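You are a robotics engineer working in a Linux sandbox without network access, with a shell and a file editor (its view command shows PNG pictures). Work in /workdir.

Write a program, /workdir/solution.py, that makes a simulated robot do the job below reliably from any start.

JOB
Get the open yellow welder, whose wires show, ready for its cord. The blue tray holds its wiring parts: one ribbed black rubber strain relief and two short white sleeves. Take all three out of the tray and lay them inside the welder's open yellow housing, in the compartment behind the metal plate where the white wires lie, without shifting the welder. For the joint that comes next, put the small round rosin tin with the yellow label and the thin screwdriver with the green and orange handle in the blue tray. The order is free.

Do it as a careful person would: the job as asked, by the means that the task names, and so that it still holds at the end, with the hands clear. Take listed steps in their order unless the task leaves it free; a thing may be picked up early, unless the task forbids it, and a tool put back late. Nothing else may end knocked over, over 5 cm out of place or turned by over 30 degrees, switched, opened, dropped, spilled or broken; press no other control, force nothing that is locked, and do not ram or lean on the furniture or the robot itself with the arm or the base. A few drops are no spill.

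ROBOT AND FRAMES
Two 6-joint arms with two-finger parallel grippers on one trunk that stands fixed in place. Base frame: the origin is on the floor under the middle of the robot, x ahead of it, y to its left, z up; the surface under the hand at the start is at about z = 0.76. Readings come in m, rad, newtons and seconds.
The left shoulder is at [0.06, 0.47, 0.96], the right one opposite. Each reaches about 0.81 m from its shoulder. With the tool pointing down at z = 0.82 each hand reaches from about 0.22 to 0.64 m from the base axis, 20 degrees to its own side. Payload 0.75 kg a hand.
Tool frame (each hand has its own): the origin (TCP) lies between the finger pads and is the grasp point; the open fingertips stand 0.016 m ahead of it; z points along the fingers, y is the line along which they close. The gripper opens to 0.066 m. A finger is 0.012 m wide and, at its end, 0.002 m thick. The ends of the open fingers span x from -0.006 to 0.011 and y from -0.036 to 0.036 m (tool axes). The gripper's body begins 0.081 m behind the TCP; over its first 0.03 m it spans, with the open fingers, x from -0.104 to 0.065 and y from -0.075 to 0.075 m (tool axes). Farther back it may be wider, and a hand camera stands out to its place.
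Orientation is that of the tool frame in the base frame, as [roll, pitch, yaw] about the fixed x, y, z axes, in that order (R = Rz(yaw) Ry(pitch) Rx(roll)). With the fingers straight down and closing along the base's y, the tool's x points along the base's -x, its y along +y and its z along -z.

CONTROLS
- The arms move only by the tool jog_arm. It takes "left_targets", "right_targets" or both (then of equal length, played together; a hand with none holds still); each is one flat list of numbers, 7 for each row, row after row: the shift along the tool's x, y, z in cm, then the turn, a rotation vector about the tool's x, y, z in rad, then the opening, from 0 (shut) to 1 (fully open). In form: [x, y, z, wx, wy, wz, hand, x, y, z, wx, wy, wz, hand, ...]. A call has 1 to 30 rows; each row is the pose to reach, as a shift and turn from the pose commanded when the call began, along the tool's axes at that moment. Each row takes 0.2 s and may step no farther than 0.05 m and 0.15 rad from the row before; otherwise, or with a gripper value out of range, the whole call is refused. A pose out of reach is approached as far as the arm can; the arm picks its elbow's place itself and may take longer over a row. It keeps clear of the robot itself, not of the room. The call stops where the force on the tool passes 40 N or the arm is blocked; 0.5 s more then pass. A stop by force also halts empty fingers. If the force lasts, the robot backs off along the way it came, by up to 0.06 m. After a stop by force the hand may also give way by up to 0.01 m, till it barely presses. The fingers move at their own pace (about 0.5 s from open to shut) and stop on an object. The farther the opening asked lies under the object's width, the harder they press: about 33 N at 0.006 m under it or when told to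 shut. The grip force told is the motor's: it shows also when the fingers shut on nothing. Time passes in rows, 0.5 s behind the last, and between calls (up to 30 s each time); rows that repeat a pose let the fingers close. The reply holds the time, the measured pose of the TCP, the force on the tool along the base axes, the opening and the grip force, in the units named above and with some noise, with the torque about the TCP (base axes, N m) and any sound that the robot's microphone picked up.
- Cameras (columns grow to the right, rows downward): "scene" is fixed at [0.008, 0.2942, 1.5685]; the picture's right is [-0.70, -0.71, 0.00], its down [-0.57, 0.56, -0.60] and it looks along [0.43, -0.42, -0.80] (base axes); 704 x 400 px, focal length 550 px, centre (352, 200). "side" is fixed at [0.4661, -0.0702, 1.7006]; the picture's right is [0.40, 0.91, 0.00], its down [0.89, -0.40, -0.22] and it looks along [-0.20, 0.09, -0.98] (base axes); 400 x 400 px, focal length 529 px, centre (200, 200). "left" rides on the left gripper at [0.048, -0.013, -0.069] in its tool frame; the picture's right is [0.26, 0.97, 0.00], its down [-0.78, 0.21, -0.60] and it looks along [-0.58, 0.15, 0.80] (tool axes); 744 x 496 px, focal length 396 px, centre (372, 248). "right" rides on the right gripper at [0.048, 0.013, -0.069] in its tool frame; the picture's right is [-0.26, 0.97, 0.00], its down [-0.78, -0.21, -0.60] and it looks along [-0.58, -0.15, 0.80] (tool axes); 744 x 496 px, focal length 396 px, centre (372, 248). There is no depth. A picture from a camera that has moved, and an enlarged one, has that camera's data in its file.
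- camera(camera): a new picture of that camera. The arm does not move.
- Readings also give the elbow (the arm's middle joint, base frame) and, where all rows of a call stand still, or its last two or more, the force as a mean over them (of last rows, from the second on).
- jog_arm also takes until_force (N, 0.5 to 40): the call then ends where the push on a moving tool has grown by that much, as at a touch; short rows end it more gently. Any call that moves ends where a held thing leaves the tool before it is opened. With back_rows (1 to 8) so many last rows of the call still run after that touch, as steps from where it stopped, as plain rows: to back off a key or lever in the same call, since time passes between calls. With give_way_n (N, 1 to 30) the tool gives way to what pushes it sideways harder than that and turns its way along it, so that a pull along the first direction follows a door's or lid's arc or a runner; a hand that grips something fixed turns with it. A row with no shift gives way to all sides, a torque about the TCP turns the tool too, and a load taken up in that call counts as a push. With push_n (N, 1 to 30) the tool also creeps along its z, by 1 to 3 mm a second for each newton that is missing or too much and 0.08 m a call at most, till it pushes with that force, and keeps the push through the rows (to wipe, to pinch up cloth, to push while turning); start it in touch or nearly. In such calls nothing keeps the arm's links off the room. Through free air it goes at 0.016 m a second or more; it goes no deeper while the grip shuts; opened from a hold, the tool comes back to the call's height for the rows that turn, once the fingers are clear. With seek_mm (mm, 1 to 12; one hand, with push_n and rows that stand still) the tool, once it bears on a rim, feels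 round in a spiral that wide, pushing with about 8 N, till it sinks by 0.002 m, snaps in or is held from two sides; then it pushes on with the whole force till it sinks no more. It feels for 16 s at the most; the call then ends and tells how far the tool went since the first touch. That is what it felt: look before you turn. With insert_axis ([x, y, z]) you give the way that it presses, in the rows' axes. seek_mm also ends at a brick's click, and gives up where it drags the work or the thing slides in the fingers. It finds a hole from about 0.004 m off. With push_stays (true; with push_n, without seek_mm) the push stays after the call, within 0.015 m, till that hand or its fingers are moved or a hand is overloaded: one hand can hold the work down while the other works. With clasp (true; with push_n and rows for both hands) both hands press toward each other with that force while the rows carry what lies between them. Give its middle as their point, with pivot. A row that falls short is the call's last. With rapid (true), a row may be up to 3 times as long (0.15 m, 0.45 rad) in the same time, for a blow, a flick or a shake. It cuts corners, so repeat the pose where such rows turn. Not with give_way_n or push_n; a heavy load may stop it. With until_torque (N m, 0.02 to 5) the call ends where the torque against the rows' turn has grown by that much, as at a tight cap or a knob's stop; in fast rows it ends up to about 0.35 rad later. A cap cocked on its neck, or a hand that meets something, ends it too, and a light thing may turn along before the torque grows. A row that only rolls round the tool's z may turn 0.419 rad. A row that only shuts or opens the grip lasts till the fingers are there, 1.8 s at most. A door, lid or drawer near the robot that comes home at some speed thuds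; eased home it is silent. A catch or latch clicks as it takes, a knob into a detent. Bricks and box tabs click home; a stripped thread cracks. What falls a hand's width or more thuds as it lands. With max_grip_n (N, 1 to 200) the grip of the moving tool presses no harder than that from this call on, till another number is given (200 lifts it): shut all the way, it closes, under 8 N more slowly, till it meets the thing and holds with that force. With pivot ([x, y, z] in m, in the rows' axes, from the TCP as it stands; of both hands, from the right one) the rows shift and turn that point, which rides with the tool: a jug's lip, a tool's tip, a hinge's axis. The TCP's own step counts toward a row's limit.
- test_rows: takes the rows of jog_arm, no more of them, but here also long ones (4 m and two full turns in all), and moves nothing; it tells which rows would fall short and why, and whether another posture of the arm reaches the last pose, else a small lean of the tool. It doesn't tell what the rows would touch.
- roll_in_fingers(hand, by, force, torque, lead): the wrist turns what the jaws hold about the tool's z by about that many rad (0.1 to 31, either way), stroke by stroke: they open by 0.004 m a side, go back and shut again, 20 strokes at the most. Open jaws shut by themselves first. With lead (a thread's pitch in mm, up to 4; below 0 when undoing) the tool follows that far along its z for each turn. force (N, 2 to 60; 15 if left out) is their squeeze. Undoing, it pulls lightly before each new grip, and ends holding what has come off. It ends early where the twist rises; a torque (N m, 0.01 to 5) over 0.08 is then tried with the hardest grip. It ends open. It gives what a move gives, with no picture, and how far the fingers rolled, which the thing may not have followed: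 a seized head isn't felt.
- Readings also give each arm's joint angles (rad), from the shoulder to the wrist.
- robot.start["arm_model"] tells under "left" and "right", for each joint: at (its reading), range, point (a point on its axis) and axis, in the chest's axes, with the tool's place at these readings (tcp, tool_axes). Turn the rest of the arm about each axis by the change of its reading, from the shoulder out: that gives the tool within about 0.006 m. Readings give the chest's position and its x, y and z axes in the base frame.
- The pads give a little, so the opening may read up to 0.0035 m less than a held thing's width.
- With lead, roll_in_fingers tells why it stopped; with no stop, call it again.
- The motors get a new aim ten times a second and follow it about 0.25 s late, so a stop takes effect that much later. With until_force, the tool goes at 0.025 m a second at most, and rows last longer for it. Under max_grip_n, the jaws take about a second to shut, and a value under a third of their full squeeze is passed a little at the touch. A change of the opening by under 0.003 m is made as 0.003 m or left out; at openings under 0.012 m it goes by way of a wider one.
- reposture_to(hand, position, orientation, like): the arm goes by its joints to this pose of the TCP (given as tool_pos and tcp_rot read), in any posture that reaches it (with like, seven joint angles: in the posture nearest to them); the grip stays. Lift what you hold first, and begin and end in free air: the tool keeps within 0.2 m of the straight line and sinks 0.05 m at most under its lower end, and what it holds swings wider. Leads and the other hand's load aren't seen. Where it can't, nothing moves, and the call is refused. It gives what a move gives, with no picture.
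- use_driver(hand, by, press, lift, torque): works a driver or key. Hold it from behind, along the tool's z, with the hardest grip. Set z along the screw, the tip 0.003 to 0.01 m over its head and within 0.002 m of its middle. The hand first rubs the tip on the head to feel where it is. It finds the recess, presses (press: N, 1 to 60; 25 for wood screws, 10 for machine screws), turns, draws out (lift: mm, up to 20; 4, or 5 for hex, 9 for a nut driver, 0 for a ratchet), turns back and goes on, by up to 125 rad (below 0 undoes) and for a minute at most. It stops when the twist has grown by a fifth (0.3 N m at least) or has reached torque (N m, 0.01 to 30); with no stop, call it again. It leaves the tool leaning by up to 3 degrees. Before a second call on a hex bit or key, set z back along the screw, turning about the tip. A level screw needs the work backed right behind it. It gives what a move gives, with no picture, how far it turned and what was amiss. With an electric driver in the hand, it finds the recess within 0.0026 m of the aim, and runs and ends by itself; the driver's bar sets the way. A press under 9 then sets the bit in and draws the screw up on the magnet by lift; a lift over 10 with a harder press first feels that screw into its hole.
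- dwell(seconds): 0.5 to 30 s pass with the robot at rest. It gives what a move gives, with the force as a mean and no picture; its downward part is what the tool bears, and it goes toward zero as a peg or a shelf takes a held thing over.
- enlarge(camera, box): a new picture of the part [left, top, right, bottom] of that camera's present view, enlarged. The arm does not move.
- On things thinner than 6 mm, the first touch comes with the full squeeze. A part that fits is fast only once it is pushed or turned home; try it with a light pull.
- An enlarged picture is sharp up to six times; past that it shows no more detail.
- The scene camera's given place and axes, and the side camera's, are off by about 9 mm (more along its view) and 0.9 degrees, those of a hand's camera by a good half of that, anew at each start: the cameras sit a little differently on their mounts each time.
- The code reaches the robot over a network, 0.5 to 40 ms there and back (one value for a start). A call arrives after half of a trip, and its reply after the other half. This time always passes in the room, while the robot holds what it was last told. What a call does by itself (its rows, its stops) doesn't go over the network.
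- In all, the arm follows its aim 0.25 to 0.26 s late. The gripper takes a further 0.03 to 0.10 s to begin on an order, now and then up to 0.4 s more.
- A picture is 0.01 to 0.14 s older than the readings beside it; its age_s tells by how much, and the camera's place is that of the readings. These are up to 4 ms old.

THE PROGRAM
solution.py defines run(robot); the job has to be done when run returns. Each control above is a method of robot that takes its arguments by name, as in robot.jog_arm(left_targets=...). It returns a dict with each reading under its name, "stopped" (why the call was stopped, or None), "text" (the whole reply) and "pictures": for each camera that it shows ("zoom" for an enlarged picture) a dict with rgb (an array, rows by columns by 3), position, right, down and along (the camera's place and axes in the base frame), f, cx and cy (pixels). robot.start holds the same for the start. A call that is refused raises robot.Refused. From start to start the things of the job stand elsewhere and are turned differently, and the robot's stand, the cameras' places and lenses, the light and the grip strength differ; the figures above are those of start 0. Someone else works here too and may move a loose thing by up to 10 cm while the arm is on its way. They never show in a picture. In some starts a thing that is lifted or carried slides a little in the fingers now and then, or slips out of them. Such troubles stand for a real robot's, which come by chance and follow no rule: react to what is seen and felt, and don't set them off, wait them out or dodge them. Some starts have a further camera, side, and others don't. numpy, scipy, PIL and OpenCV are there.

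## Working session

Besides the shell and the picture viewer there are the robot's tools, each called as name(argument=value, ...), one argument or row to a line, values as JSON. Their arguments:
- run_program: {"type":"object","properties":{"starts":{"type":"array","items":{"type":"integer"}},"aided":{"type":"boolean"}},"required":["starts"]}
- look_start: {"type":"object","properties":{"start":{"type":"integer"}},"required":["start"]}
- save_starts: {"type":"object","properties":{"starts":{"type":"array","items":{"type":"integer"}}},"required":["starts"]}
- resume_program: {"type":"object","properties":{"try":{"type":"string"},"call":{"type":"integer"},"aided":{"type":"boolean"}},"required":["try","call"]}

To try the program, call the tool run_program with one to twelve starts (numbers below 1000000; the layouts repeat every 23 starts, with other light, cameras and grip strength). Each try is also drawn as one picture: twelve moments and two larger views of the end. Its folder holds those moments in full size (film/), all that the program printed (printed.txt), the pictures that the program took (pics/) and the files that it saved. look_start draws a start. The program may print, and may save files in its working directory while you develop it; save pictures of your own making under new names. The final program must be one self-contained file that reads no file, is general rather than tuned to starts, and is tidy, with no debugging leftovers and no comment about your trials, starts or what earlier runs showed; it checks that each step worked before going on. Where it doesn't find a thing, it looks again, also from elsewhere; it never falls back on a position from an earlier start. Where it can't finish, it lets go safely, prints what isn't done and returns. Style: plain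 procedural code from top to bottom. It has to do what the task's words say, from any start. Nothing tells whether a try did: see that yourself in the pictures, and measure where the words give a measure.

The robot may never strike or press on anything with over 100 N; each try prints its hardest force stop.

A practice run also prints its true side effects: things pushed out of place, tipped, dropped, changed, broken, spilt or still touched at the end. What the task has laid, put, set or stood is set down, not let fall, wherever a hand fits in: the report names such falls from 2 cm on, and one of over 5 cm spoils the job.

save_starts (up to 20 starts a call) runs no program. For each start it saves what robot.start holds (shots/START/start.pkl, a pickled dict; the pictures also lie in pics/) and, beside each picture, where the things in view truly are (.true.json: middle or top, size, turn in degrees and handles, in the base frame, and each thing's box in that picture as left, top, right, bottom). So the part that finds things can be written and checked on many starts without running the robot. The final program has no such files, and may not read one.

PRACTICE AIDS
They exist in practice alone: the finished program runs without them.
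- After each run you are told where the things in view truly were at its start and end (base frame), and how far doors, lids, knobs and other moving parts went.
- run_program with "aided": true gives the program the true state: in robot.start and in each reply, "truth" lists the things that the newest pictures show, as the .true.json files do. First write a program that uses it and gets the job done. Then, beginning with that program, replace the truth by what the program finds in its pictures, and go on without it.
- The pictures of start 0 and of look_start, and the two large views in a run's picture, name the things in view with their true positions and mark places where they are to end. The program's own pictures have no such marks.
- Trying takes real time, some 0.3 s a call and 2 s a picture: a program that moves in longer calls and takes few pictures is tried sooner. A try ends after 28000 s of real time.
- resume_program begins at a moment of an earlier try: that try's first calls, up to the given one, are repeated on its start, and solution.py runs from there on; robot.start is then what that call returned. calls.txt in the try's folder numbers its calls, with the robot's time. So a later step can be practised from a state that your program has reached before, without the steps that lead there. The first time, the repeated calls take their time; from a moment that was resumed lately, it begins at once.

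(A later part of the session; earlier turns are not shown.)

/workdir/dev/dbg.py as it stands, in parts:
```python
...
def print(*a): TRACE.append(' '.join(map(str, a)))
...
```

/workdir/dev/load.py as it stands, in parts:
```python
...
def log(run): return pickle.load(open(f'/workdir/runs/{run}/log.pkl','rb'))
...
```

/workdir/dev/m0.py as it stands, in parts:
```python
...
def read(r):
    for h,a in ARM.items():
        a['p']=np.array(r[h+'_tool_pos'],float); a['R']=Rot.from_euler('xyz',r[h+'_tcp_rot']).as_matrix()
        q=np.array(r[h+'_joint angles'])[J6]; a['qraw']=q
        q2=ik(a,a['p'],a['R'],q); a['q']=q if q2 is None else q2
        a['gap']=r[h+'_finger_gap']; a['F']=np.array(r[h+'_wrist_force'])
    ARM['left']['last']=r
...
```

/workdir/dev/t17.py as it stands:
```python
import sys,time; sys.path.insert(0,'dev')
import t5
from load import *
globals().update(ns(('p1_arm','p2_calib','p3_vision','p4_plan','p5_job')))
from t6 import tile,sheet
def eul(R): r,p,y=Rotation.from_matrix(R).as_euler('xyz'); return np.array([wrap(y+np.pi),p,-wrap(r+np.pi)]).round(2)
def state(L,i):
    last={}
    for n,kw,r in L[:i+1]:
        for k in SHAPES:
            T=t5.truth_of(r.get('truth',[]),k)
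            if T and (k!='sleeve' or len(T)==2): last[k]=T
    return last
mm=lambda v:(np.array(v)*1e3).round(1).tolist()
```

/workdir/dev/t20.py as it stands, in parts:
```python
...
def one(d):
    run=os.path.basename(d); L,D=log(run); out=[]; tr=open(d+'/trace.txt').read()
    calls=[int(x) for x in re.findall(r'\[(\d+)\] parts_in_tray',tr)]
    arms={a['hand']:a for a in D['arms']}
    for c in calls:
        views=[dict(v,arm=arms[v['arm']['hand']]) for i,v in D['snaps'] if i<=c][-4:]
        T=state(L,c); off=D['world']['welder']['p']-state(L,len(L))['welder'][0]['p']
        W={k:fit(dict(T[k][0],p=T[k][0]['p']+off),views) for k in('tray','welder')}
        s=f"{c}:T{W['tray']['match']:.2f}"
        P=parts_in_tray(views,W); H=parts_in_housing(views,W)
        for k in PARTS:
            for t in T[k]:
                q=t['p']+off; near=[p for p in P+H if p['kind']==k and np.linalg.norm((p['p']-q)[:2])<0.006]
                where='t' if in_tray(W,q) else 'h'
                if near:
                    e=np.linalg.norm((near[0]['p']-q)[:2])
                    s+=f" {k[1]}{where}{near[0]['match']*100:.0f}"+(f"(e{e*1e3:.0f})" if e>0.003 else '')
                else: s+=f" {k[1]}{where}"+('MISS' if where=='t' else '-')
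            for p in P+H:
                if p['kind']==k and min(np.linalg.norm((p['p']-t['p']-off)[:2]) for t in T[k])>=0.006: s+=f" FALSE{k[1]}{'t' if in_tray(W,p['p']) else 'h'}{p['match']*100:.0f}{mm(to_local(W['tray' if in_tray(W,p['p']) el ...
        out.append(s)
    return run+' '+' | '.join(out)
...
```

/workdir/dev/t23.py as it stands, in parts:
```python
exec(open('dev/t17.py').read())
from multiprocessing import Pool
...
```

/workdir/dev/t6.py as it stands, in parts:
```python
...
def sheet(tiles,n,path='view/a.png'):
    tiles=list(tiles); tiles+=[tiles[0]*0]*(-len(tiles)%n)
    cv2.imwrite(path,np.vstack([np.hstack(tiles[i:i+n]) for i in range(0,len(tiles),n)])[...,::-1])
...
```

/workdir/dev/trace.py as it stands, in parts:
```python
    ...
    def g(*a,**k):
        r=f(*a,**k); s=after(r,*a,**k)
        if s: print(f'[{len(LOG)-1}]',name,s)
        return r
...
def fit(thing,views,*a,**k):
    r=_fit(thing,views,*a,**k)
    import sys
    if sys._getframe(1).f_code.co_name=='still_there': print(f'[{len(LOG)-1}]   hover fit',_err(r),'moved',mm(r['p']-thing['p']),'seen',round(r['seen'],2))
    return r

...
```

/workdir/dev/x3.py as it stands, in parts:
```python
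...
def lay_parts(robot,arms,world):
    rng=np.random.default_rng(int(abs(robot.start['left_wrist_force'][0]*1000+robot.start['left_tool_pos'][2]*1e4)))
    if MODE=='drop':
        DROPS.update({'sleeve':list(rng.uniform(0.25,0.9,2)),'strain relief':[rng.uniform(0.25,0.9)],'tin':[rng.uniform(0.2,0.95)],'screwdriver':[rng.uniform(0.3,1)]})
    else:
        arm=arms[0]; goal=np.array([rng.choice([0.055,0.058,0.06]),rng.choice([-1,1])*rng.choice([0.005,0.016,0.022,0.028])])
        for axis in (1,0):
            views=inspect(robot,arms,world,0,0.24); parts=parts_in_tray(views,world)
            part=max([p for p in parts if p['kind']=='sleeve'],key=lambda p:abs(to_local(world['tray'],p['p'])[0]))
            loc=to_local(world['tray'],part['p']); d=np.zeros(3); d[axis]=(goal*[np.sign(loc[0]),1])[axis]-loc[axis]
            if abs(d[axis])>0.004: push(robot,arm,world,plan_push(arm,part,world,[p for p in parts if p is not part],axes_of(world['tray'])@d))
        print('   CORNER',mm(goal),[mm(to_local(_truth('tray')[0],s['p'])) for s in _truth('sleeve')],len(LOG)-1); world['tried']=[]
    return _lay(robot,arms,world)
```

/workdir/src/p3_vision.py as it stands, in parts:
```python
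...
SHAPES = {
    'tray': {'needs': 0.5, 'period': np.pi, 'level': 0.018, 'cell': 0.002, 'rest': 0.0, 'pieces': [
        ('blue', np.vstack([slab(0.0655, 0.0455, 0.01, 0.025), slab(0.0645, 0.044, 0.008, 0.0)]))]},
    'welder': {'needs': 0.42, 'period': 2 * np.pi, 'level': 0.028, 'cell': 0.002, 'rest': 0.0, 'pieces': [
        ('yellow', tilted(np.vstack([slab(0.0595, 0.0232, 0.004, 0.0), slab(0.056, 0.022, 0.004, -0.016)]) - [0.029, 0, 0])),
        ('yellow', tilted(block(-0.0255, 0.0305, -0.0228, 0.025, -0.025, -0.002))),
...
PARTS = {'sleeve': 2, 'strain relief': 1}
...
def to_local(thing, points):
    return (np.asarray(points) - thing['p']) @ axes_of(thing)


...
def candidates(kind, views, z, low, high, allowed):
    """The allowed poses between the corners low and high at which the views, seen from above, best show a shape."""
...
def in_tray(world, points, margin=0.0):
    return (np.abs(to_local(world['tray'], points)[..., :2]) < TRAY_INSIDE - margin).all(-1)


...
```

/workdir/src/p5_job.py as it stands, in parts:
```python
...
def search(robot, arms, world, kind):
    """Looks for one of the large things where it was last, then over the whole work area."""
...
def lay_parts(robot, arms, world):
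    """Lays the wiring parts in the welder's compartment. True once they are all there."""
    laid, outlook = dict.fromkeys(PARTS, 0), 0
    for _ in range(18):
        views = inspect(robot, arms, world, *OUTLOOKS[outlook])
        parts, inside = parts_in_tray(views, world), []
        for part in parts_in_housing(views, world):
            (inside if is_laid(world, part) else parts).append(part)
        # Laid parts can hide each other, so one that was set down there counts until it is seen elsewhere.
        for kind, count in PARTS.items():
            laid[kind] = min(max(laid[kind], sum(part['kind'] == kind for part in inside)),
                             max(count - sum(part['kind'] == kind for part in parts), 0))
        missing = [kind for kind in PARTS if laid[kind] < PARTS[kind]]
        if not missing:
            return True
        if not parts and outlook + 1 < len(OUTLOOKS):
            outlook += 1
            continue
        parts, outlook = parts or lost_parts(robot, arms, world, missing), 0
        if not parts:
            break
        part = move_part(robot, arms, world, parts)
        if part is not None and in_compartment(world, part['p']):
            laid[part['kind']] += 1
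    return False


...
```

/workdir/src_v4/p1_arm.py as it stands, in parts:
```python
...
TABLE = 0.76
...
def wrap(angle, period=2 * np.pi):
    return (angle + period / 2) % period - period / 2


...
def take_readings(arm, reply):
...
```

```bash
cd /workdir && cat > dev/story.py <<'E'
"""compact story of a run: actions with true places (welder / tray frame)"""
exec(open('dev/t17.py').read())
import re
run=sys.argv[1]; lo=int(sys.argv[2]) if len(sys.argv)>2 else 0; hi=int(sys.argv[3]) if len(sys.argv)>3 else 9999
L,D=log(run); c=0
def places(c,kinds):
    T=state(L,c); o=[]
    for k in kinds:
        for t in T.get(k,[]):
            f='tray' if in_tray({'tray':T['tray'][0]},t['p'],-0.01) or k not in PARTS else 'welder'
            o.append(f"{k[:3]}:{f[0]}{np.round(to_local(T[f][0],t['p'])*1e3).astype(int).tolist()}{np.degrees(wrap(t['yaw']-T[f][0]['yaw'],SHAPES[k]['period'] or 7)):.0f}".replace(' ',''))
    return ' '.join(o)
for l in open(f'runs/{run}/trace.txt'):
    l=l.strip(); m=re.match(r'\[(\d+)\]',l)
    if m: c=int(m.group(1))
    if not lo<=c<=hi: continue
    if 'parts_in_housing' in l: print(l[:150].replace('parts_in_','').replace(', ',','),'\n      TRUE',places(c,PARTS))
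    elif re.search('parts_in_tray (s)|parts_on_table s|pick_up|push|set_down|DROP|CORNER|moved \[.*\]$|!!|plan_|False|Done|Not',l) and 'hover fit' not in l: print(l[:150].replace('parts_in_','').replace(', ',','))
    elif re.search('track True (tin|screwd)',l): print(l.replace(', ',','),places(c,['tin' if 'tin' in l else 'screwdriver']))
E
python dev/story.py 027_start22 60 345; python dev/story.py 027_start20 70 200
```

```text
[60] pick_up sleeve across 2 centre [-1.9,-0.0,0.5] gap 0.0031
[60] plan_compartment cost 7.0 at [-12.0,2.0,23.3]
DROP sleeve 0.6 64
[71] set_down LOST
[79] tray sleeve m0.82 e[12.2,-3.5,0.3] 0 | strain m0.68 e[11.5,-6.0,0.3] 180
[79] housing sleeve m0.68 e[12.5,-4.8,0.8] 0 
      TRUE sle:t[-2,5,6]-90 sle:w[-67,2,16]0 str:t[28,1,11]0
## call 88 parts tray moved [0.0,-2.0,0.0]
[94] pick_up sleeve across 6 centre [-2.2,-0.0,1.1] gap 0.0031
[94] plan_compartment cost 6.6 at [-12.0,2.0,23.2]
DROP sleeve 0.36 98
[105] set_down LOST
[113] tray sleeve m0.81 e[11.7,-4.0,0.3] -0 | strain m0.67 e[11.5,-5.5,0.3] -179
[113] housing sleeve m0.67 e[12.6,-4.8,0.8] 0 
      TRUE sle:t[-11,19,6]88 sle:w[-67,2,16]0 str:t[30,0,11]-7
## call 127 parts tray moved [0.0,2.0,0.0]
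[129] pick_up sleeve across 2 centre [-2.0,0.0,0.7] gap 0.0031
[129] plan_compartment cost 6.8 at [-12.0,2.0,23.3]
[141] set_down [-11.9,1.3,12.0]
[149] tray strain m0.68 e[11.2,-6.0,0.3] 178
[149] housing sleeve m0.69 e[12.2,-4.7,0.8] 0 | sleeve m0.58 e[13.5,-4.6,0.1] 2 IN 
      TRUE sle:w[-10,0,12]-2 sle:w[-67,2,16]0 str:t[30,0,11]-6
[162] pick_up strain relief across 10 centre [-15.8,0.0,6.9] gap 0.007
[162] plan_compartment cost 6.4 at [-12.0,2.0,24.9]
DROP strain relief 0.34 166
[173] set_down LOST
[181] tray strain m0.65 e[10.0,-5.7,0.3] 180
[181] housing sleeve m0.66 e[12.5,-4.5,0.8] 0 | sleeve m0.58 e[12.9,-4.4,0.0] 2 IN 
      TRUE sle:w[-10,0,12]-2 sle:w[-67,2,16]0 str:t[5,-2,11]-53
## call 194 parts tray moved [-1.0,-2.0,0.0]
[196] pick_up strain relief across 12 centre [-14.7,-0.0,8.1] gap 0.0074
[196] plan_compartment cost 5.9 at [-9.0,2.0,23.4]
!! call 198 ['stopped in row 25 (left hand): the held thing left the tool; the commanded pose is now the measured one']
[203] hover False [3.1,-4.7,57.0] R[0.15,0.2,-0.12] dR[4.7,-1.2,-0.6] gap 0.0
[206] set_down LOST
[215] housing sleeve m0.59 e[13.1,-4.6,0.1] 2 IN | strain m0.72 e[13.5,-6.9,-8.7] 178 
      TRUE sle:w[-10,0,12]-2 sle:w[-67,2,16]0 str:w[-61,-14,32]-64
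[228] pick_up strain relief across 13 centre [-14.8,0.0,8.4] gap 0.007
[228] plan_compartment cost 5.9 at [-12.0,2.0,24.9]
[239] set_down [-11.6,1.6,17.0]
[247] housing sleeve m0.67 e[12.5,-4.6,0.9] 0 | strain m0.45 e[20.3,-7.1,-14.0] 165 IN 
      TRUE sle:w[3,13,10]24 sle:w[-67,2,16]0 str:w[-12,4,31]19
## call 261 open welder moved [6.0,-2.0,2.0]
## call 263 open welder moved [4.0,1.0,2.0]
## call 264 open welder moved [3.0,0.0,2.0]
[267] push sleeve cost 27 way [63.0,0.3,0.0] ok
[275] housing sleeve m0.63 e[13.5,-5.1,-3.6] -0 
      TRUE sle:w[2,14,9]23 sle:w[-23,0,16]-6 str:w[-7,11,25]92
## call 286 open welder moved [2.0,0.0,1.0]
[287] pick_up sleeve across 46 FAILED
[296] housing sleeve m0.59 e[12.1,-4.5,-3.6] 2 | strain m0.71 e[12.5,1.1,-6.3] 158 IN 
      TRUE sle:w[3,14,9]24 sle:w[-23,-1,16]-17 str:w[-17,10,22]128
[303] push strain relief cost 13 way [12.0,1.7,0.0] FAILED
[312] housing sleeve m0.48 e[12.7,-4.6,-3.6] 2 | strain m0.68 e[11.5,1.7,-6.2] 161 IN 
      TRUE sle:w[3,14,9]24 sle:w[-23,-1,16]-17 str:w[-17,10,22]128
## call 322 open welder moved [1.0,-2.0,2.0]
[323] pick_up sleeve across 52 FAILED
[332] housing sleeve m0.57 e[11.4,-4.6,-3.6] 2 | strain m0.71 e[10.6,2.1,-6.3] 161 IN 
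      TRUE sle:w[2,14,9]23 sle:w[-23,0,16]-19 str:w[-17,11,22]129
[74] set_down LOST
[82] tray sleeve m0.82 e[-1.8,1.1,0.3] 0 | strain m0.75 e[-1.8,-0.5,0.3] 177
[82] housing sleeve m0.79 e[-1.1,0.6,0.8] -2 
      TRUE sle:t[0,5,6]-88 sle:w[-54,2,16]4 str:t[30,2,11]1
## call 97 open welder moved [2.0,0.0,1.0]
[101] push sleeve cost 2 way [49.6,0.4,0.0] ok
[110] tray sleeve m0.81 e[-2.2,1.2,0.3] -1 | strain m0.74 e[-1.5,-0.7,0.3] 179
[110] housing sleeve m0.62 e[-0.8,0.8,0.5] -1 IN | sleeve m0.47 e[-8.2,-0.3,5.7] 4 IN 
      TRUE sle:t[0,5,6]-88 sle:w[-10,6,11]12 str:t[30,2,11]1
[119] push sleeve cost 2 way [13.5,0.4,0.0] FAILED
[128] tray sleeve m0.81 e[-2.0,0.9,0.3] -1 | strain m0.75 e[-1.5,-0.5,0.3] 179
[128] housing sleeve m0.63 e[-0.8,0.9,0.5] 0 IN 
      TRUE sle:t[0,5,6]-88 sle:w[-10,6,11]12 str:t[30,2,11]1
## call 143 parts tray moved [-1.0,4.0,1.0]
[145] pick_up sleeve across 5 centre [-1.4,-0.0,1.9] gap 0.0031
[145] plan_compartment cost 5.6 at [-12.0,-0.0,24.8]
DROP sleeve 0.64 149
[156] set_down LOST
[164] tray strain m0.76 e[-1.0,-1.2,0.3] -180
[164] housing sleeve m0.62 e[-1.0,1.0,0.5] 1 IN | sleeve m0.49 e[-0.4,0.0,-5.2] 8 
      TRUE sle:w[-65,-6,23]-70 sle:w[-10,6,11]12 str:t[30,1,11]4
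## call 176 open welder moved [2.0,0.0,2.0]
[183] push sleeve cost 9 way [60.1,2.1,0.0] ok
[191] tray strain m0.73 e[-0.7,-1.0,0.3] -180
[191] housing sleeve m0.66 e[-3.2,5.0,3.7] 2 IN | sleeve m0.57 e[-1.0,1.5,1.1] 6 IN 
      TRUE sle:w[-12,-8,9]-89 sle:w[-5,10,10]14 str:t[30,1,11]4/workdir/dev/story.py:18: SyntaxWarning: invalid escape sequence '\['
  elif re.search('parts_in_tray (s)|parts_on_table s|pick_up|push|set_down|DROP|CORNER|moved \[.*\]$|!!|plan_|False|Done|Not',l) and 'hover fit' not in l: print(l[:150].replace('parts_in_','').replace(', ',','))
/workdir/dev/story.py:18: SyntaxWarning: invalid escape sequence '\['
  elif re.search('parts_in_tray (s)|parts_on_table s|pick_up|push|set_down|DROP|CORNER|moved \[.*\]$|!!|plan_|False|Done|Not',l) and 'hover fit' not in l: print(l[:150].replace('parts_in_','').replace(', ',','))
```

```bash
cd /workdir && sed -i "s/re.search('parts_in_tray (s)/re.search(r'parts_in_tray (s)/" dev/story.py && python - <<'E'
exec(open('dev/t17.py').read())
L,D=log('027_start22'); a=D['arms'][0]
for i in range(194,207):
    n,kw,r=L[i]; b=dict(a); take_readings(b,r); T=state(L,i); W=dict(T['welder'][0]); W['p']=W['p']+[0.012,-0.0045,0]
    print(i,n,len(kw.get('left_targets',[]))//7,round(r['time'],1),mm(to_local(W,b['p'])),eul(b['R']),r['left_finger_gap'],r['left_grasp_force'],r['left_wrist_force'],mm(to_local(T['welder'][0],T['strain relief'][0]['p'])),(r['stopped'] or '')[:40])
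E
grep -l 'left the tool' runs/*/trace.txt runs/*/printed.txt
```

```text
194 jog_arm 3 338.9 [-122.9, -25.5, 12.3] [-2.49  0.48  0.18] 0.0074 4.3 [1.3, -0.1, -0.6] [-135.0, -35.5, 12.0] 
195 jog_arm 3 340.0 [-122.9, -25.5, 12.4] [-2.49  0.48  0.18] 0.0074 4.2 [1.8, -1.0, 0.3] [-135.0, -35.5, 12.0] 
196 jog_arm 7 341.9 [-121.2, -26.3, 43.9] [-2.52  0.47  0.22] 0.0074 3.9 [15.0, -15.0, -6.3] [-134.0, -36.5, 43.0] 
197 jog_arm 4 343.9 [-120.7, -26.9, 56.5] [-2.52  0.47  0.22] 0.0074 4.2 [0.1, 1.4, -8.8] [-133.0, -36.5, 56.0] 
198 jog_arm 30 349.8 [-64.8, -7.0, 56.1] [-0.38  0.16 -0.1 ] 0.0 25.7 [2.4, -1.9, 0.3] [-61.0, -13.5, 32.0] stopped in row 25 (left hand): the held 
199 jog_arm 9 352.1 [-47.9, -3.6, 71.3] [ 0.15  0.21 -0.15] 0.0 25.7 [15.0, -17.0, -3.9] [-61.0, -13.5, 32.0] 
200 jog_arm 7 354.1 [-49.4, -3.7, 64.8] [ 0.15  0.2  -0.15] 0.0 25.8 [1.7, -3.2, 4.5] [-61.0, -13.5, 32.0] 
201 jog_arm 4 355.4 [-48.6, -2.6, 76.4] [ 0.15  0.21 -0.17] 0.0 26.0 [15.8, -19.9, -4.0] [-61.0, -13.5, 32.0] 
202 jog_arm 4 356.7 [-48.7, -2.3, 88.5] [ 0.15  0.21 -0.18] 0.0 25.2 [15.7, -21.2, -3.2] [-61.0, -13.5, 32.0] 
203 jog_arm 4 358.0 [-47.3, -3.9, 101.0] [ 0.16  0.22 -0.21] 0.0 25.7 [15.5, -19.8, -2.7] [-61.0, -13.5, 32.0] 
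204 jog_arm 2 358.9 [-46.2, -6.9, 113.5] [ 0.16  0.23 -0.23] 0.0 25.4 [12.5, -15.6, -1.8] [-61.0, -13.5, 32.0] 
205 jog_arm 3 360.3 [-47.0, -7.5, 113.3] [ 0.17  0.22 -0.23] 0.0121 0.1 [1.0, -1.0, -6.1] [-61.0, -13.5, 32.0] 
206 jog_arm 8 362.4 [-49.5, -6.4, 147.7] [ 0.17  0.25 -0.27] 0.0121 0.1 [12.8, -14.3, -3.3] [-61.0, -13.5, 32.0] 
runs/027_start22/trace.txt
runs/027_start23/trace.txt
runs/027_start22/printed.txt
```

```bash
cd /workdir && python - <<'E'
exec(open('dev/t17.py').read())
for run in ('023_start5','023_start6','026_start10','026_start12','027_start22','024_start8'):
    L,D=log(run); o=[]
    for i,(n,kw,r) in enumerate(L[:-2]):
        for h in('left','right'):
            if n=='jog_arm' and h+'_targets' in kw and kw[h+'_targets'][-1]==0 and not (L[i-1][0]=='jog_arm' and L[i-1][1].get(h+'_targets',[1])[-1]==0):
                o.append(f"{i}:"+'/'.join(f"{L[j][2][h+'_grasp_force']}@{L[j][2][h+'_finger_gap']*1e3:.1f}" for j in (i,i+1,i+3) if j<len(L)))
    print(run,*o[:8])
E
grep -B3 -A3 'left the tool' runs/027_start23/trace.txt | cut -c1-140; cat dev/x1.py | head -30
```

```text
023_start5 59:26.0@0.0/0.0@19.0/0.0@19.0 84:33.1@2.8/32.6@2.8/33.0@2.8 120:33.2@2.8/33.3@2.8/32.3@2.8 154:32.9@7.0/32.7@7.0/33.3@7.0 196:33.2@64.1/32.8@64.1/33.4@64.1 241:32.6@12.3/32.9@12.3/33.6@12.3
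023_start6 58:31.9@2.9/32.3@2.9/32.5@2.7 94:31.8@3.1/32.1@3.1/32.5@3.1 130:32.4@7.0/31.8@7.0/32.3@7.0 173:31.6@63.6/31.6@63.6/32.3@63.6 219:32.8@12.6/31.8@12.6/32.2@12.6
026_start10 60:9.2@3.8/33.2@3.2/32.1@3.2 95:8.2@3.8/33.0@3.2/33.2@3.2 131:8.9@7.7/32.9@7.0/33.0@7.0 174:7.2@65.1/31.1@64.0/31.0@64.0 223:4.6@13.3/29.9@12.3/30.7@12.3
026_start12 60:7.3@3.5/30.0@3.0/29.4@3.0 95:7.4@3.8/29.6@3.0/30.0@3.0 131:5.4@7.8/5.2@7.8/4.8@7.8 176:6.0@64.8/29.6@64.3/29.2@64.3 222:7.6@12.2/30.0@11.6/29.8@11.6
[294] lower [-0.6, -0.5, -0.1] gap 0.0211
   ## call 296 open welder moved [1.0, 2.0, 0.0]
   ## call 298 open welder moved [2.0, 2.0, 0.0]
!! call 298 ['stopped in row 4 (left hand): the held thing left the tool; the commanded pose is now the measured one']
[301] pick_up strain relief across 41 FAILED
[310] track True tray m0.74 e[2.7, -1.2, 0.0] -0
[310] track True welder m0.63 e[2.9, -1.1, 0.0] -0
def show(r):
    print(r['time'],r['left_finger_gap'],r['left_grasp_force'],r['left_tool_pos'],[(t['name'][:6],t['centre'],t['yaw']) for t in r['truth'] if t['name'] in ('parts tray','insulating sleeve')])
def run(robot):
    show(robot.jog_arm(left_targets=[0,0,0,0,0,0,0]*2,max_grip_n=6))
    show(robot.jog_arm(left_targets=[0,0,0,0,0,0,0]*3))
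    show(robot.jog_arm(left_targets=[0,0,0,0,0,0,0]*3,max_grip_n=15))
    show(robot.jog_arm(left_targets=[0,0,0,0,0,0,0]*3,max_grip_n=200))
    show(robot.jog_arm(left_targets=[0,0,-2,0,0,0,0,0,0,-4,0,0,0,0]))Traceback (most recent call last):
  File "<stdin>", line 7, in <module>
  File "<stdin>", line 7, in <genexpr>
KeyError: 'left_grasp_force'
```

```bash
cd /workdir && python - <<'E'
exec(open('dev/t17.py').read())
import glob,os
n_=0
for d in sorted(glob.glob('runs/02[567]*')):
    L,D=log(os.path.basename(d))
    for i,(n,kw,r) in enumerate(L[:-2]):
        if kw.get('max_grip_n')==6:
            h='left' if 'left_targets' in kw else 'right'; r2=L[i+1][2]; n_+=1
            if r2[h+'_grasp_force']<18: print(d[5:],i,L[i-1][2][h+'_finger_gap'],r[h+'_finger_gap'],r[h+'_grasp_force'],r2[h+'_finger_gap'],r2[h+'_grasp_force'],round(r['time']-L[i-1][2]['time'],1))
print(n_)
E
sed -n 131,134p runs/026_start12/calls.txt | cut -c1-100
cat > solution.py <<'E'
def show(r): print(round(r['time'],1),r['left_finger_gap'],r['left_grasp_force'])
def run(robot):
    show(robot.start)
    show(robot.jog_arm(left_targets=[0,0,0,0,0,0,0]*3,max_grip_n=200))
    show(robot.jog_arm(left_targets=[0,0,0,0,0,0,0]*3,max_grip_n=60))
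    show(robot.jog_arm(left_targets=[0,0,0,0,0,0,0]*3,max_grip_n=20))
    show(robot.jog_arm(left_targets=[0,0,0,0,0,0,0]*3,max_grip_n=200))
    show(robot.jog_arm(left_targets=[0,0,0,0,0,0,0.015]*3))
    show(robot.jog_arm(left_targets=[0,0,0,0,0,0,0]*3))
E
```

```text
025_start1 95 0.0171 0.0034 14.4 0.0034 14.3 1.8
025_start7 140 0.0201 0.0078 4.5 0.0078 4.5 1.8
025_start9 134 0.0201 0.0076 10.6 0.0076 10.2 1.9
026_start11 76 0.0206 0.0077 6.6 0.0077 6.5 1.9
026_start12 131 0.0211 0.0078 5.4 0.0078 5.2 2.0
026_start14 94 0.0132 0.0036 7.8 0.0036 8.8 1.6
026_start14 129 0.0204 0.0076 8.3 0.0076 8.1 1.9
026_start15 138 0.0202 0.0077 4.4 0.0077 4.9 1.8
026_start17 130 0.0202 0.0079 5.1 0.0079 4.9 1.9
026_start18 132 0.0203 0.0078 4.9 0.0078 4.7 1.9
026_start19 98 0.0132 0.0036 7.8 0.0036 8.6 1.5
027_start20 84 0.0082 0.0 0.1 0.0 0.1 1.3
027_start20 112 0.0 0.0 0.0 0.0 0.1 1.2
027_start20 166 0.0082 0.0 0.1 0.0 0.0 1.2
027_start20 238 0.0211 0.0075 4.6 0.0075 4.5 2.2
027_start21 162 0.0171 0.0 17.7 0.0 17.7 1.9
027_start21 188 0.0171 0.0 6.9 0.0 7.5 1.9
027_start21 213 0.0168 0.0 6.8 0.0 6.8 1.7
027_start21 240 0.0329 0.0 17.1 0.0 16.6 2.9
027_start22 92 0.0129 0.0031 10.3 0.0031 11.0 1.5
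027_start22 194 0.0211 0.0074 4.3 0.0074 4.2 1.9
027_start22 249 0.0121 0.0 0.1 0.0 0.0 1.3
027_start22 298 0.0172 0.0 5.6 0.0 6.2 1.7
027_start23 60 0.0176 0.0033 15.9 0.0033 15.3 1.7
027_start23 117 0.0079 0.0 0.1 0.0 0.2 1.3
027_start23 146 0.0 0.0 0.1 0.0 0.1 1.1
131 227.0 s jog_arm
132 228.1 s jog_arm
133 230.1 s jog_arm
134 231.9 s jog_armTraceback (most recent call last):
  File "<stdin>", line 9, in <module>
KeyError: 'left_finger_gap'
```

resume_program(
  try="026_start12",
  call=132,
)

```text
start 12: the program ran to its end; ended at 235 s after 6 calls; force stops 0; side effects: spare strain relief is still touched; picture: runs/028_start12/film.png
truly, at the start (base frame, m): spare strain relief middle [0.42, 0.03, 0.772], turned -90.0 degrees; open welder middle [0.522, 0.114, 0.786], turned -90.0 degrees; insulating sleeve middle [0.42, 0.06, 0.766], turned 0.0 degrees; insulating sleeve middle [0.42, 0.085, 0.766], turned 0.0 degrees; rosin tin middle [0.44, 0.19, 0.77], turned -90.0 degrees; parts tray middle [0.415, 0.059, 0.772], turned -90.0 degrees; small screwdriver middle [0.4, -0.135, 0.766], turned -85.0 degrees; rosin tin lid middle [0.44, 0.19, 0.779], turned -90.0 degrees; heater plate middle [0.697, -0.159, 0.771], turned -92.0 degrees
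truly, at the end (base frame, m): spare strain relief middle [0.415, 0.027, 0.771], turned -93.0 degrees; open welder middle [0.522, 0.114, 0.786], turned -90.0 degrees; insulating sleeve middle [0.539, 0.085, 0.772], turned 5.0 degrees; insulating sleeve middle [0.54, 0.092, 0.771], turned -4.0 degrees; rosin tin middle [0.44, 0.19, 0.77], turned -90.0 degrees; parts tray middle [0.415, 0.058, 0.772], turned -90.0 degrees; small screwdriver middle [0.4, -0.135, 0.766], turned -85.0 degrees; rosin tin lid middle [0.44, 0.19, 0.779], turned -90.0 degrees; heater plate middle [0.697, -0.159, 0.771], turned -92.0 degrees; housing cover middle [0.748, 0.194, 0.808], turned -86.0 degrees; housing cover middle [0.817, 0.028, 0.773], turned -82.0 degrees; heater plate middle [0.766, -0.176, 0.771], turned -90.0 degrees; closed welder middle [0.744, 0.268, 0.786], turned -86.0 degrees; short screw middle [0.68, -0.405, 0.762], turned -70.0 degrees
truly, parts that move: pliers handle turns from 0 (shut) to 28 (open) degrees: 0 at the start, 0 to 0 on the way, 0 at the end
228.1 0.0078 5.1
229.2 0.0078 5.1
230.4 0.0078 5.3
231.5 0.007 22.7
232.6 0.007 22.8
233.8 0.007 22.3
234.9 0.007 22.5
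```

```bash
cd /workdir && python dev/story.py 027_start24 60 441 | grep -v plan_ | cut -c1-140; echo; python dev/story.py 027_start21 500 600 | cut -c1-140
```

```text
[60] pick_up sleeve across 2 centre [-2.0,0.0,1.0] gap 0.003
DROP sleeve 0.87 64
[74] set_down LOST
[82] tray sleeve m0.84 e[-4.8,-1.7,0.3] -1 | strain m0.74 e[-5.2,-1.5,0.3] 180
[82] housing sleeve m0.75 e[-5.1,-1.7,1.0] -0 
      TRUE sle:t[-1,5,6]-89 sle:w[-42,0,16]-2 str:t[29,1,11]0
[99] push sleeve cost 3 way [38.9,0.6,0.0] ok
[108] tray sleeve m0.86 e[-5.4,-1.7,0.3] -1 | strain m0.74 e[-5.2,-2.8,0.3] -177
[108] housing sleeve m0.75 e[-5.2,-2.9,0.8] 0 
      TRUE sle:t[-1,5,6]-89 sle:w[-42,3,16]0 str:t[29,1,11]0
[122] pick_up sleeve across 8 centre [-7.7,-0.0,-2.8] gap 0.003
DROP sleeve 0.57 126
[133] set_down LOST
[142] tray strain m0.75 e[-5.2,-1.2,0.3] -180
[142] housing sleeve m0.73 e[-5.1,-2.6,0.8] 1 
      TRUE sle:w[-94,-14,2]-86 sle:w[-42,3,16]0 str:t[28,1,11]0
[156] pick_up strain relief across 10 centre [-15.0,0.0,7.9] gap 0.0076
DROP strain relief 0.47 160
[167] set_down LOST
[175] housing sleeve m0.74 e[-5.1,-2.9,0.8] 0 
      TRUE sle:w[-94,-14,2]-86 sle:w[-42,3,16]0 str:w[-147,-62,7]-86
[191] push sleeve cost 6 way [39.0,1.0,0.0] ok
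[199] housing sleeve m0.74 e[-4.5,-2.2,0.7] -1 
      TRUE sle:w[-94,-15,2]-86 sle:w[-42,2,16]0 str:w[-147,-63,7]-86
## call 214 open welder moved [2.0,6.0,-1.0]
!! call 214 ['stopped in row 4 (left hand): the force on the tool passed its limit at 40 N (the readings are from after the ']
[217] push sleeve cost 7 way [38.0,0.7,0.0] ok
[226] housing none 
      TRUE sle:w[-95,-22,2]-85 sle:w[-32,-132,2]12 str:w[-147,-70,7]-85
[234] housing none 
      TRUE sle:w[-95,-22,2]-85 sle:w[-32,-132,2]12 str:w[-147,-70,7]-85
[242] housing none 
      TRUE sle:w[-95,-22,2]-85 sle:w[-32,-132,2]12 str:w[-147,-70,7]-85
[246] parts_on_table strain m0.84 e[-4.4,-1.5,0.5] -179
[250] parts_on_table strain m0.86 e[-3.9,-2.3,0.5] -179
[264] pick_up strain relief across 35 centre [-16.4,0.0,9.1] gap 0.0073
[276] set_down [-12.3,3.2,16.8]
[284] housing strain m0.63 e[-3.0,-1.6,0.9] -180 IN 
      TRUE sle:w[-95,-22,2]-85 sle:w[-32,-132,2]12 str:w[-11,12,15]0
[288] track True tin m0.81 e[-4.3,-2.5,0.0] -0 tin:t[-128,25,0]0
[306] pick_up tin sides 1 centre [0.1,-0.0,6.2] gap 0.0643
DROP tin 0.42 310
[317] set_down LOST
[321] track True tin m0.92 e[-4.7,-2.2,0.0] 0 tin:t[-106,16,0]9
[340] pick_up tin sides 2 centre [1.3,0.0,5.7] gap 0.0637
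[354] set_down [18.5,6.0,3.8]
[359] track True tin m0.92 e[-4.2,-1.4,-0.2] 0 tin:t[-17,-7,4]-170
[368] track True screwd m0.91 e[-6.5,-2.5,1.0] 0 scr:t[298,96,6]67
[386] pick_up screwdriver across 8 centre [33.4,0.0,-5.1] gap 0.0116
DROP screwdriver 0.36 390
[398] set_down LOST
[403] track False screwd m0.91 e[3.5,-121.5,2.0] -39
[407] track False screwd m0.91 e[3.5,-121.5,2.0] -39
[411] track False screwd m0.91 e[3.5,-121.5,2.0] -39
[415] track False screwd m0.91 e[3.5,-121.5,2.0] -39
[419] track False screwd m0.91 e[3.5,-121.5,2.0] -39
[424] track False screwd m0.91 e[3.5,-121.5,2.0] -39
[428] track False screwd m0.91 e[3.5,-121.5,2.0] -39
[432] track False screwd m0.91 e[3.5,-121.5,2.0] -39
[436] track False screwd m0.91 e[3.5,-121.5,2.0] -39
[440] track True tin m0.94 e[-4.2,-1.9,-0.2] 0 tin:t[-17,-7,4]-170
Not in place: screwdriver.

[500] plan_tray cost 9.0 at [11.0,28.0,30.6]
[500] plan_tray cost 16.7 at [11.0,28.0,28.0]
[516] pick_up screwdriver across 9 centre [-42.7,-0.0,-1.6] gap 0.0129
[516] plan_tray cost 9.6 at [11.0,28.0,28.1]
## call 518 open welder moved [-12.0,33.0,-7.0]
## call 518 parts tray moved [-7.0,3.0,5.0]
DROP screwdriver 0.82 521
[529] set_down LOST
[533] track False screwd m0.81 e[109.8,-198.7,-23.0] 113
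[537] track False screwd m0.81 e[109.8,-198.7,-23.0] 113
[541] track False screwd m0.81 e[109.8,-198.7,-23.0] 113
[545] track False screwd m0.81 e[109.8,-198.7,-23.0] 113
[549] track True screwd m0.63 e[9.2,2.0,-11.0] -8 scr:t[28,4,30]-148
[554] track False screwd m0.63 e[9.2,2.0,-11.0] -8
[558] track False screwd m0.63 e[9.2,2.0,-11.0] -8
[562] track True screwd m0.51 e[13.0,-31.0,-23.0] -4 scr:t[28,4,30]-148
[566] track False screwd m0.51 e[13.0,-31.0,-23.0] -4
[570] track False screwd m0.51 e[13.0,-31.0,-23.0] -4
[574] track False screwd m0.51 e[13.0,-31.0,-23.0] -4
[578] track True tin m0.89 e[0.0,0.5,-0.2] -0 tin:t[-13,9,4]-5
Not in place: wiring parts,screwdriver.
```

```bash
cd /workdir && cat > dev/t25.py <<'E'
exec(open('dev/t17.py').read())
L,D=log('027_start24'); arms={a['hand']:a for a in D['arms']}; W=D['world']; tiles=[]
T=state(L,len(L))['screwdriver'][0]; T['p']=T['p']+[-0.005,-0.002,0.001]
for c in (403,407,411,415,419):
    views=[dict(v,arm=arms[v['arm']['hand']]) for i,v in D['snaps'] if i<=c][-2:]
    f=fit(T,views); print(c,views[0]['arm']['hand'],round(f['match'],2),round(f['seen'],2),mm(f['p']-T['p']),[(mm(g['p']),round(g['yaw'],2)) for g in candidates('screwdriver',views,TABLE+0.007,T['p'][:2]-0.1,T['p'][:2]+0.1,partial(in_work_area,W))])
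    tiles+=[cv2.resize(v['rgb'],(372,248),interpolation=cv2.INTER_AREA) for v in views]
print(mm(T['p']),T['yaw']); sheet(tiles[:9],3)
E
python dev/t25.py
```

```text
403 right 0.88 0.54 [-0.5, -2.0, 0.0] [([446.0, -173.0, 767.0], np.float64(0.32))]
407 right 0.94 0.17 [-1.0, -2.0, 0.0] []
411 right 0.0 0.0 [0.0, 0.0, 0.0] []
415 right 0.95 0.43 [-2.0, -2.0, 0.0] [([443.0, -169.0, 767.0], np.float64(0.24))]
419 right 0.92 0.3 [-0.5, -0.3, 0.0] [([445.0, -168.0, 767.0], np.float64(0.24))]
[446.0, -169.0, 766.0] 0.2792526803190927
```

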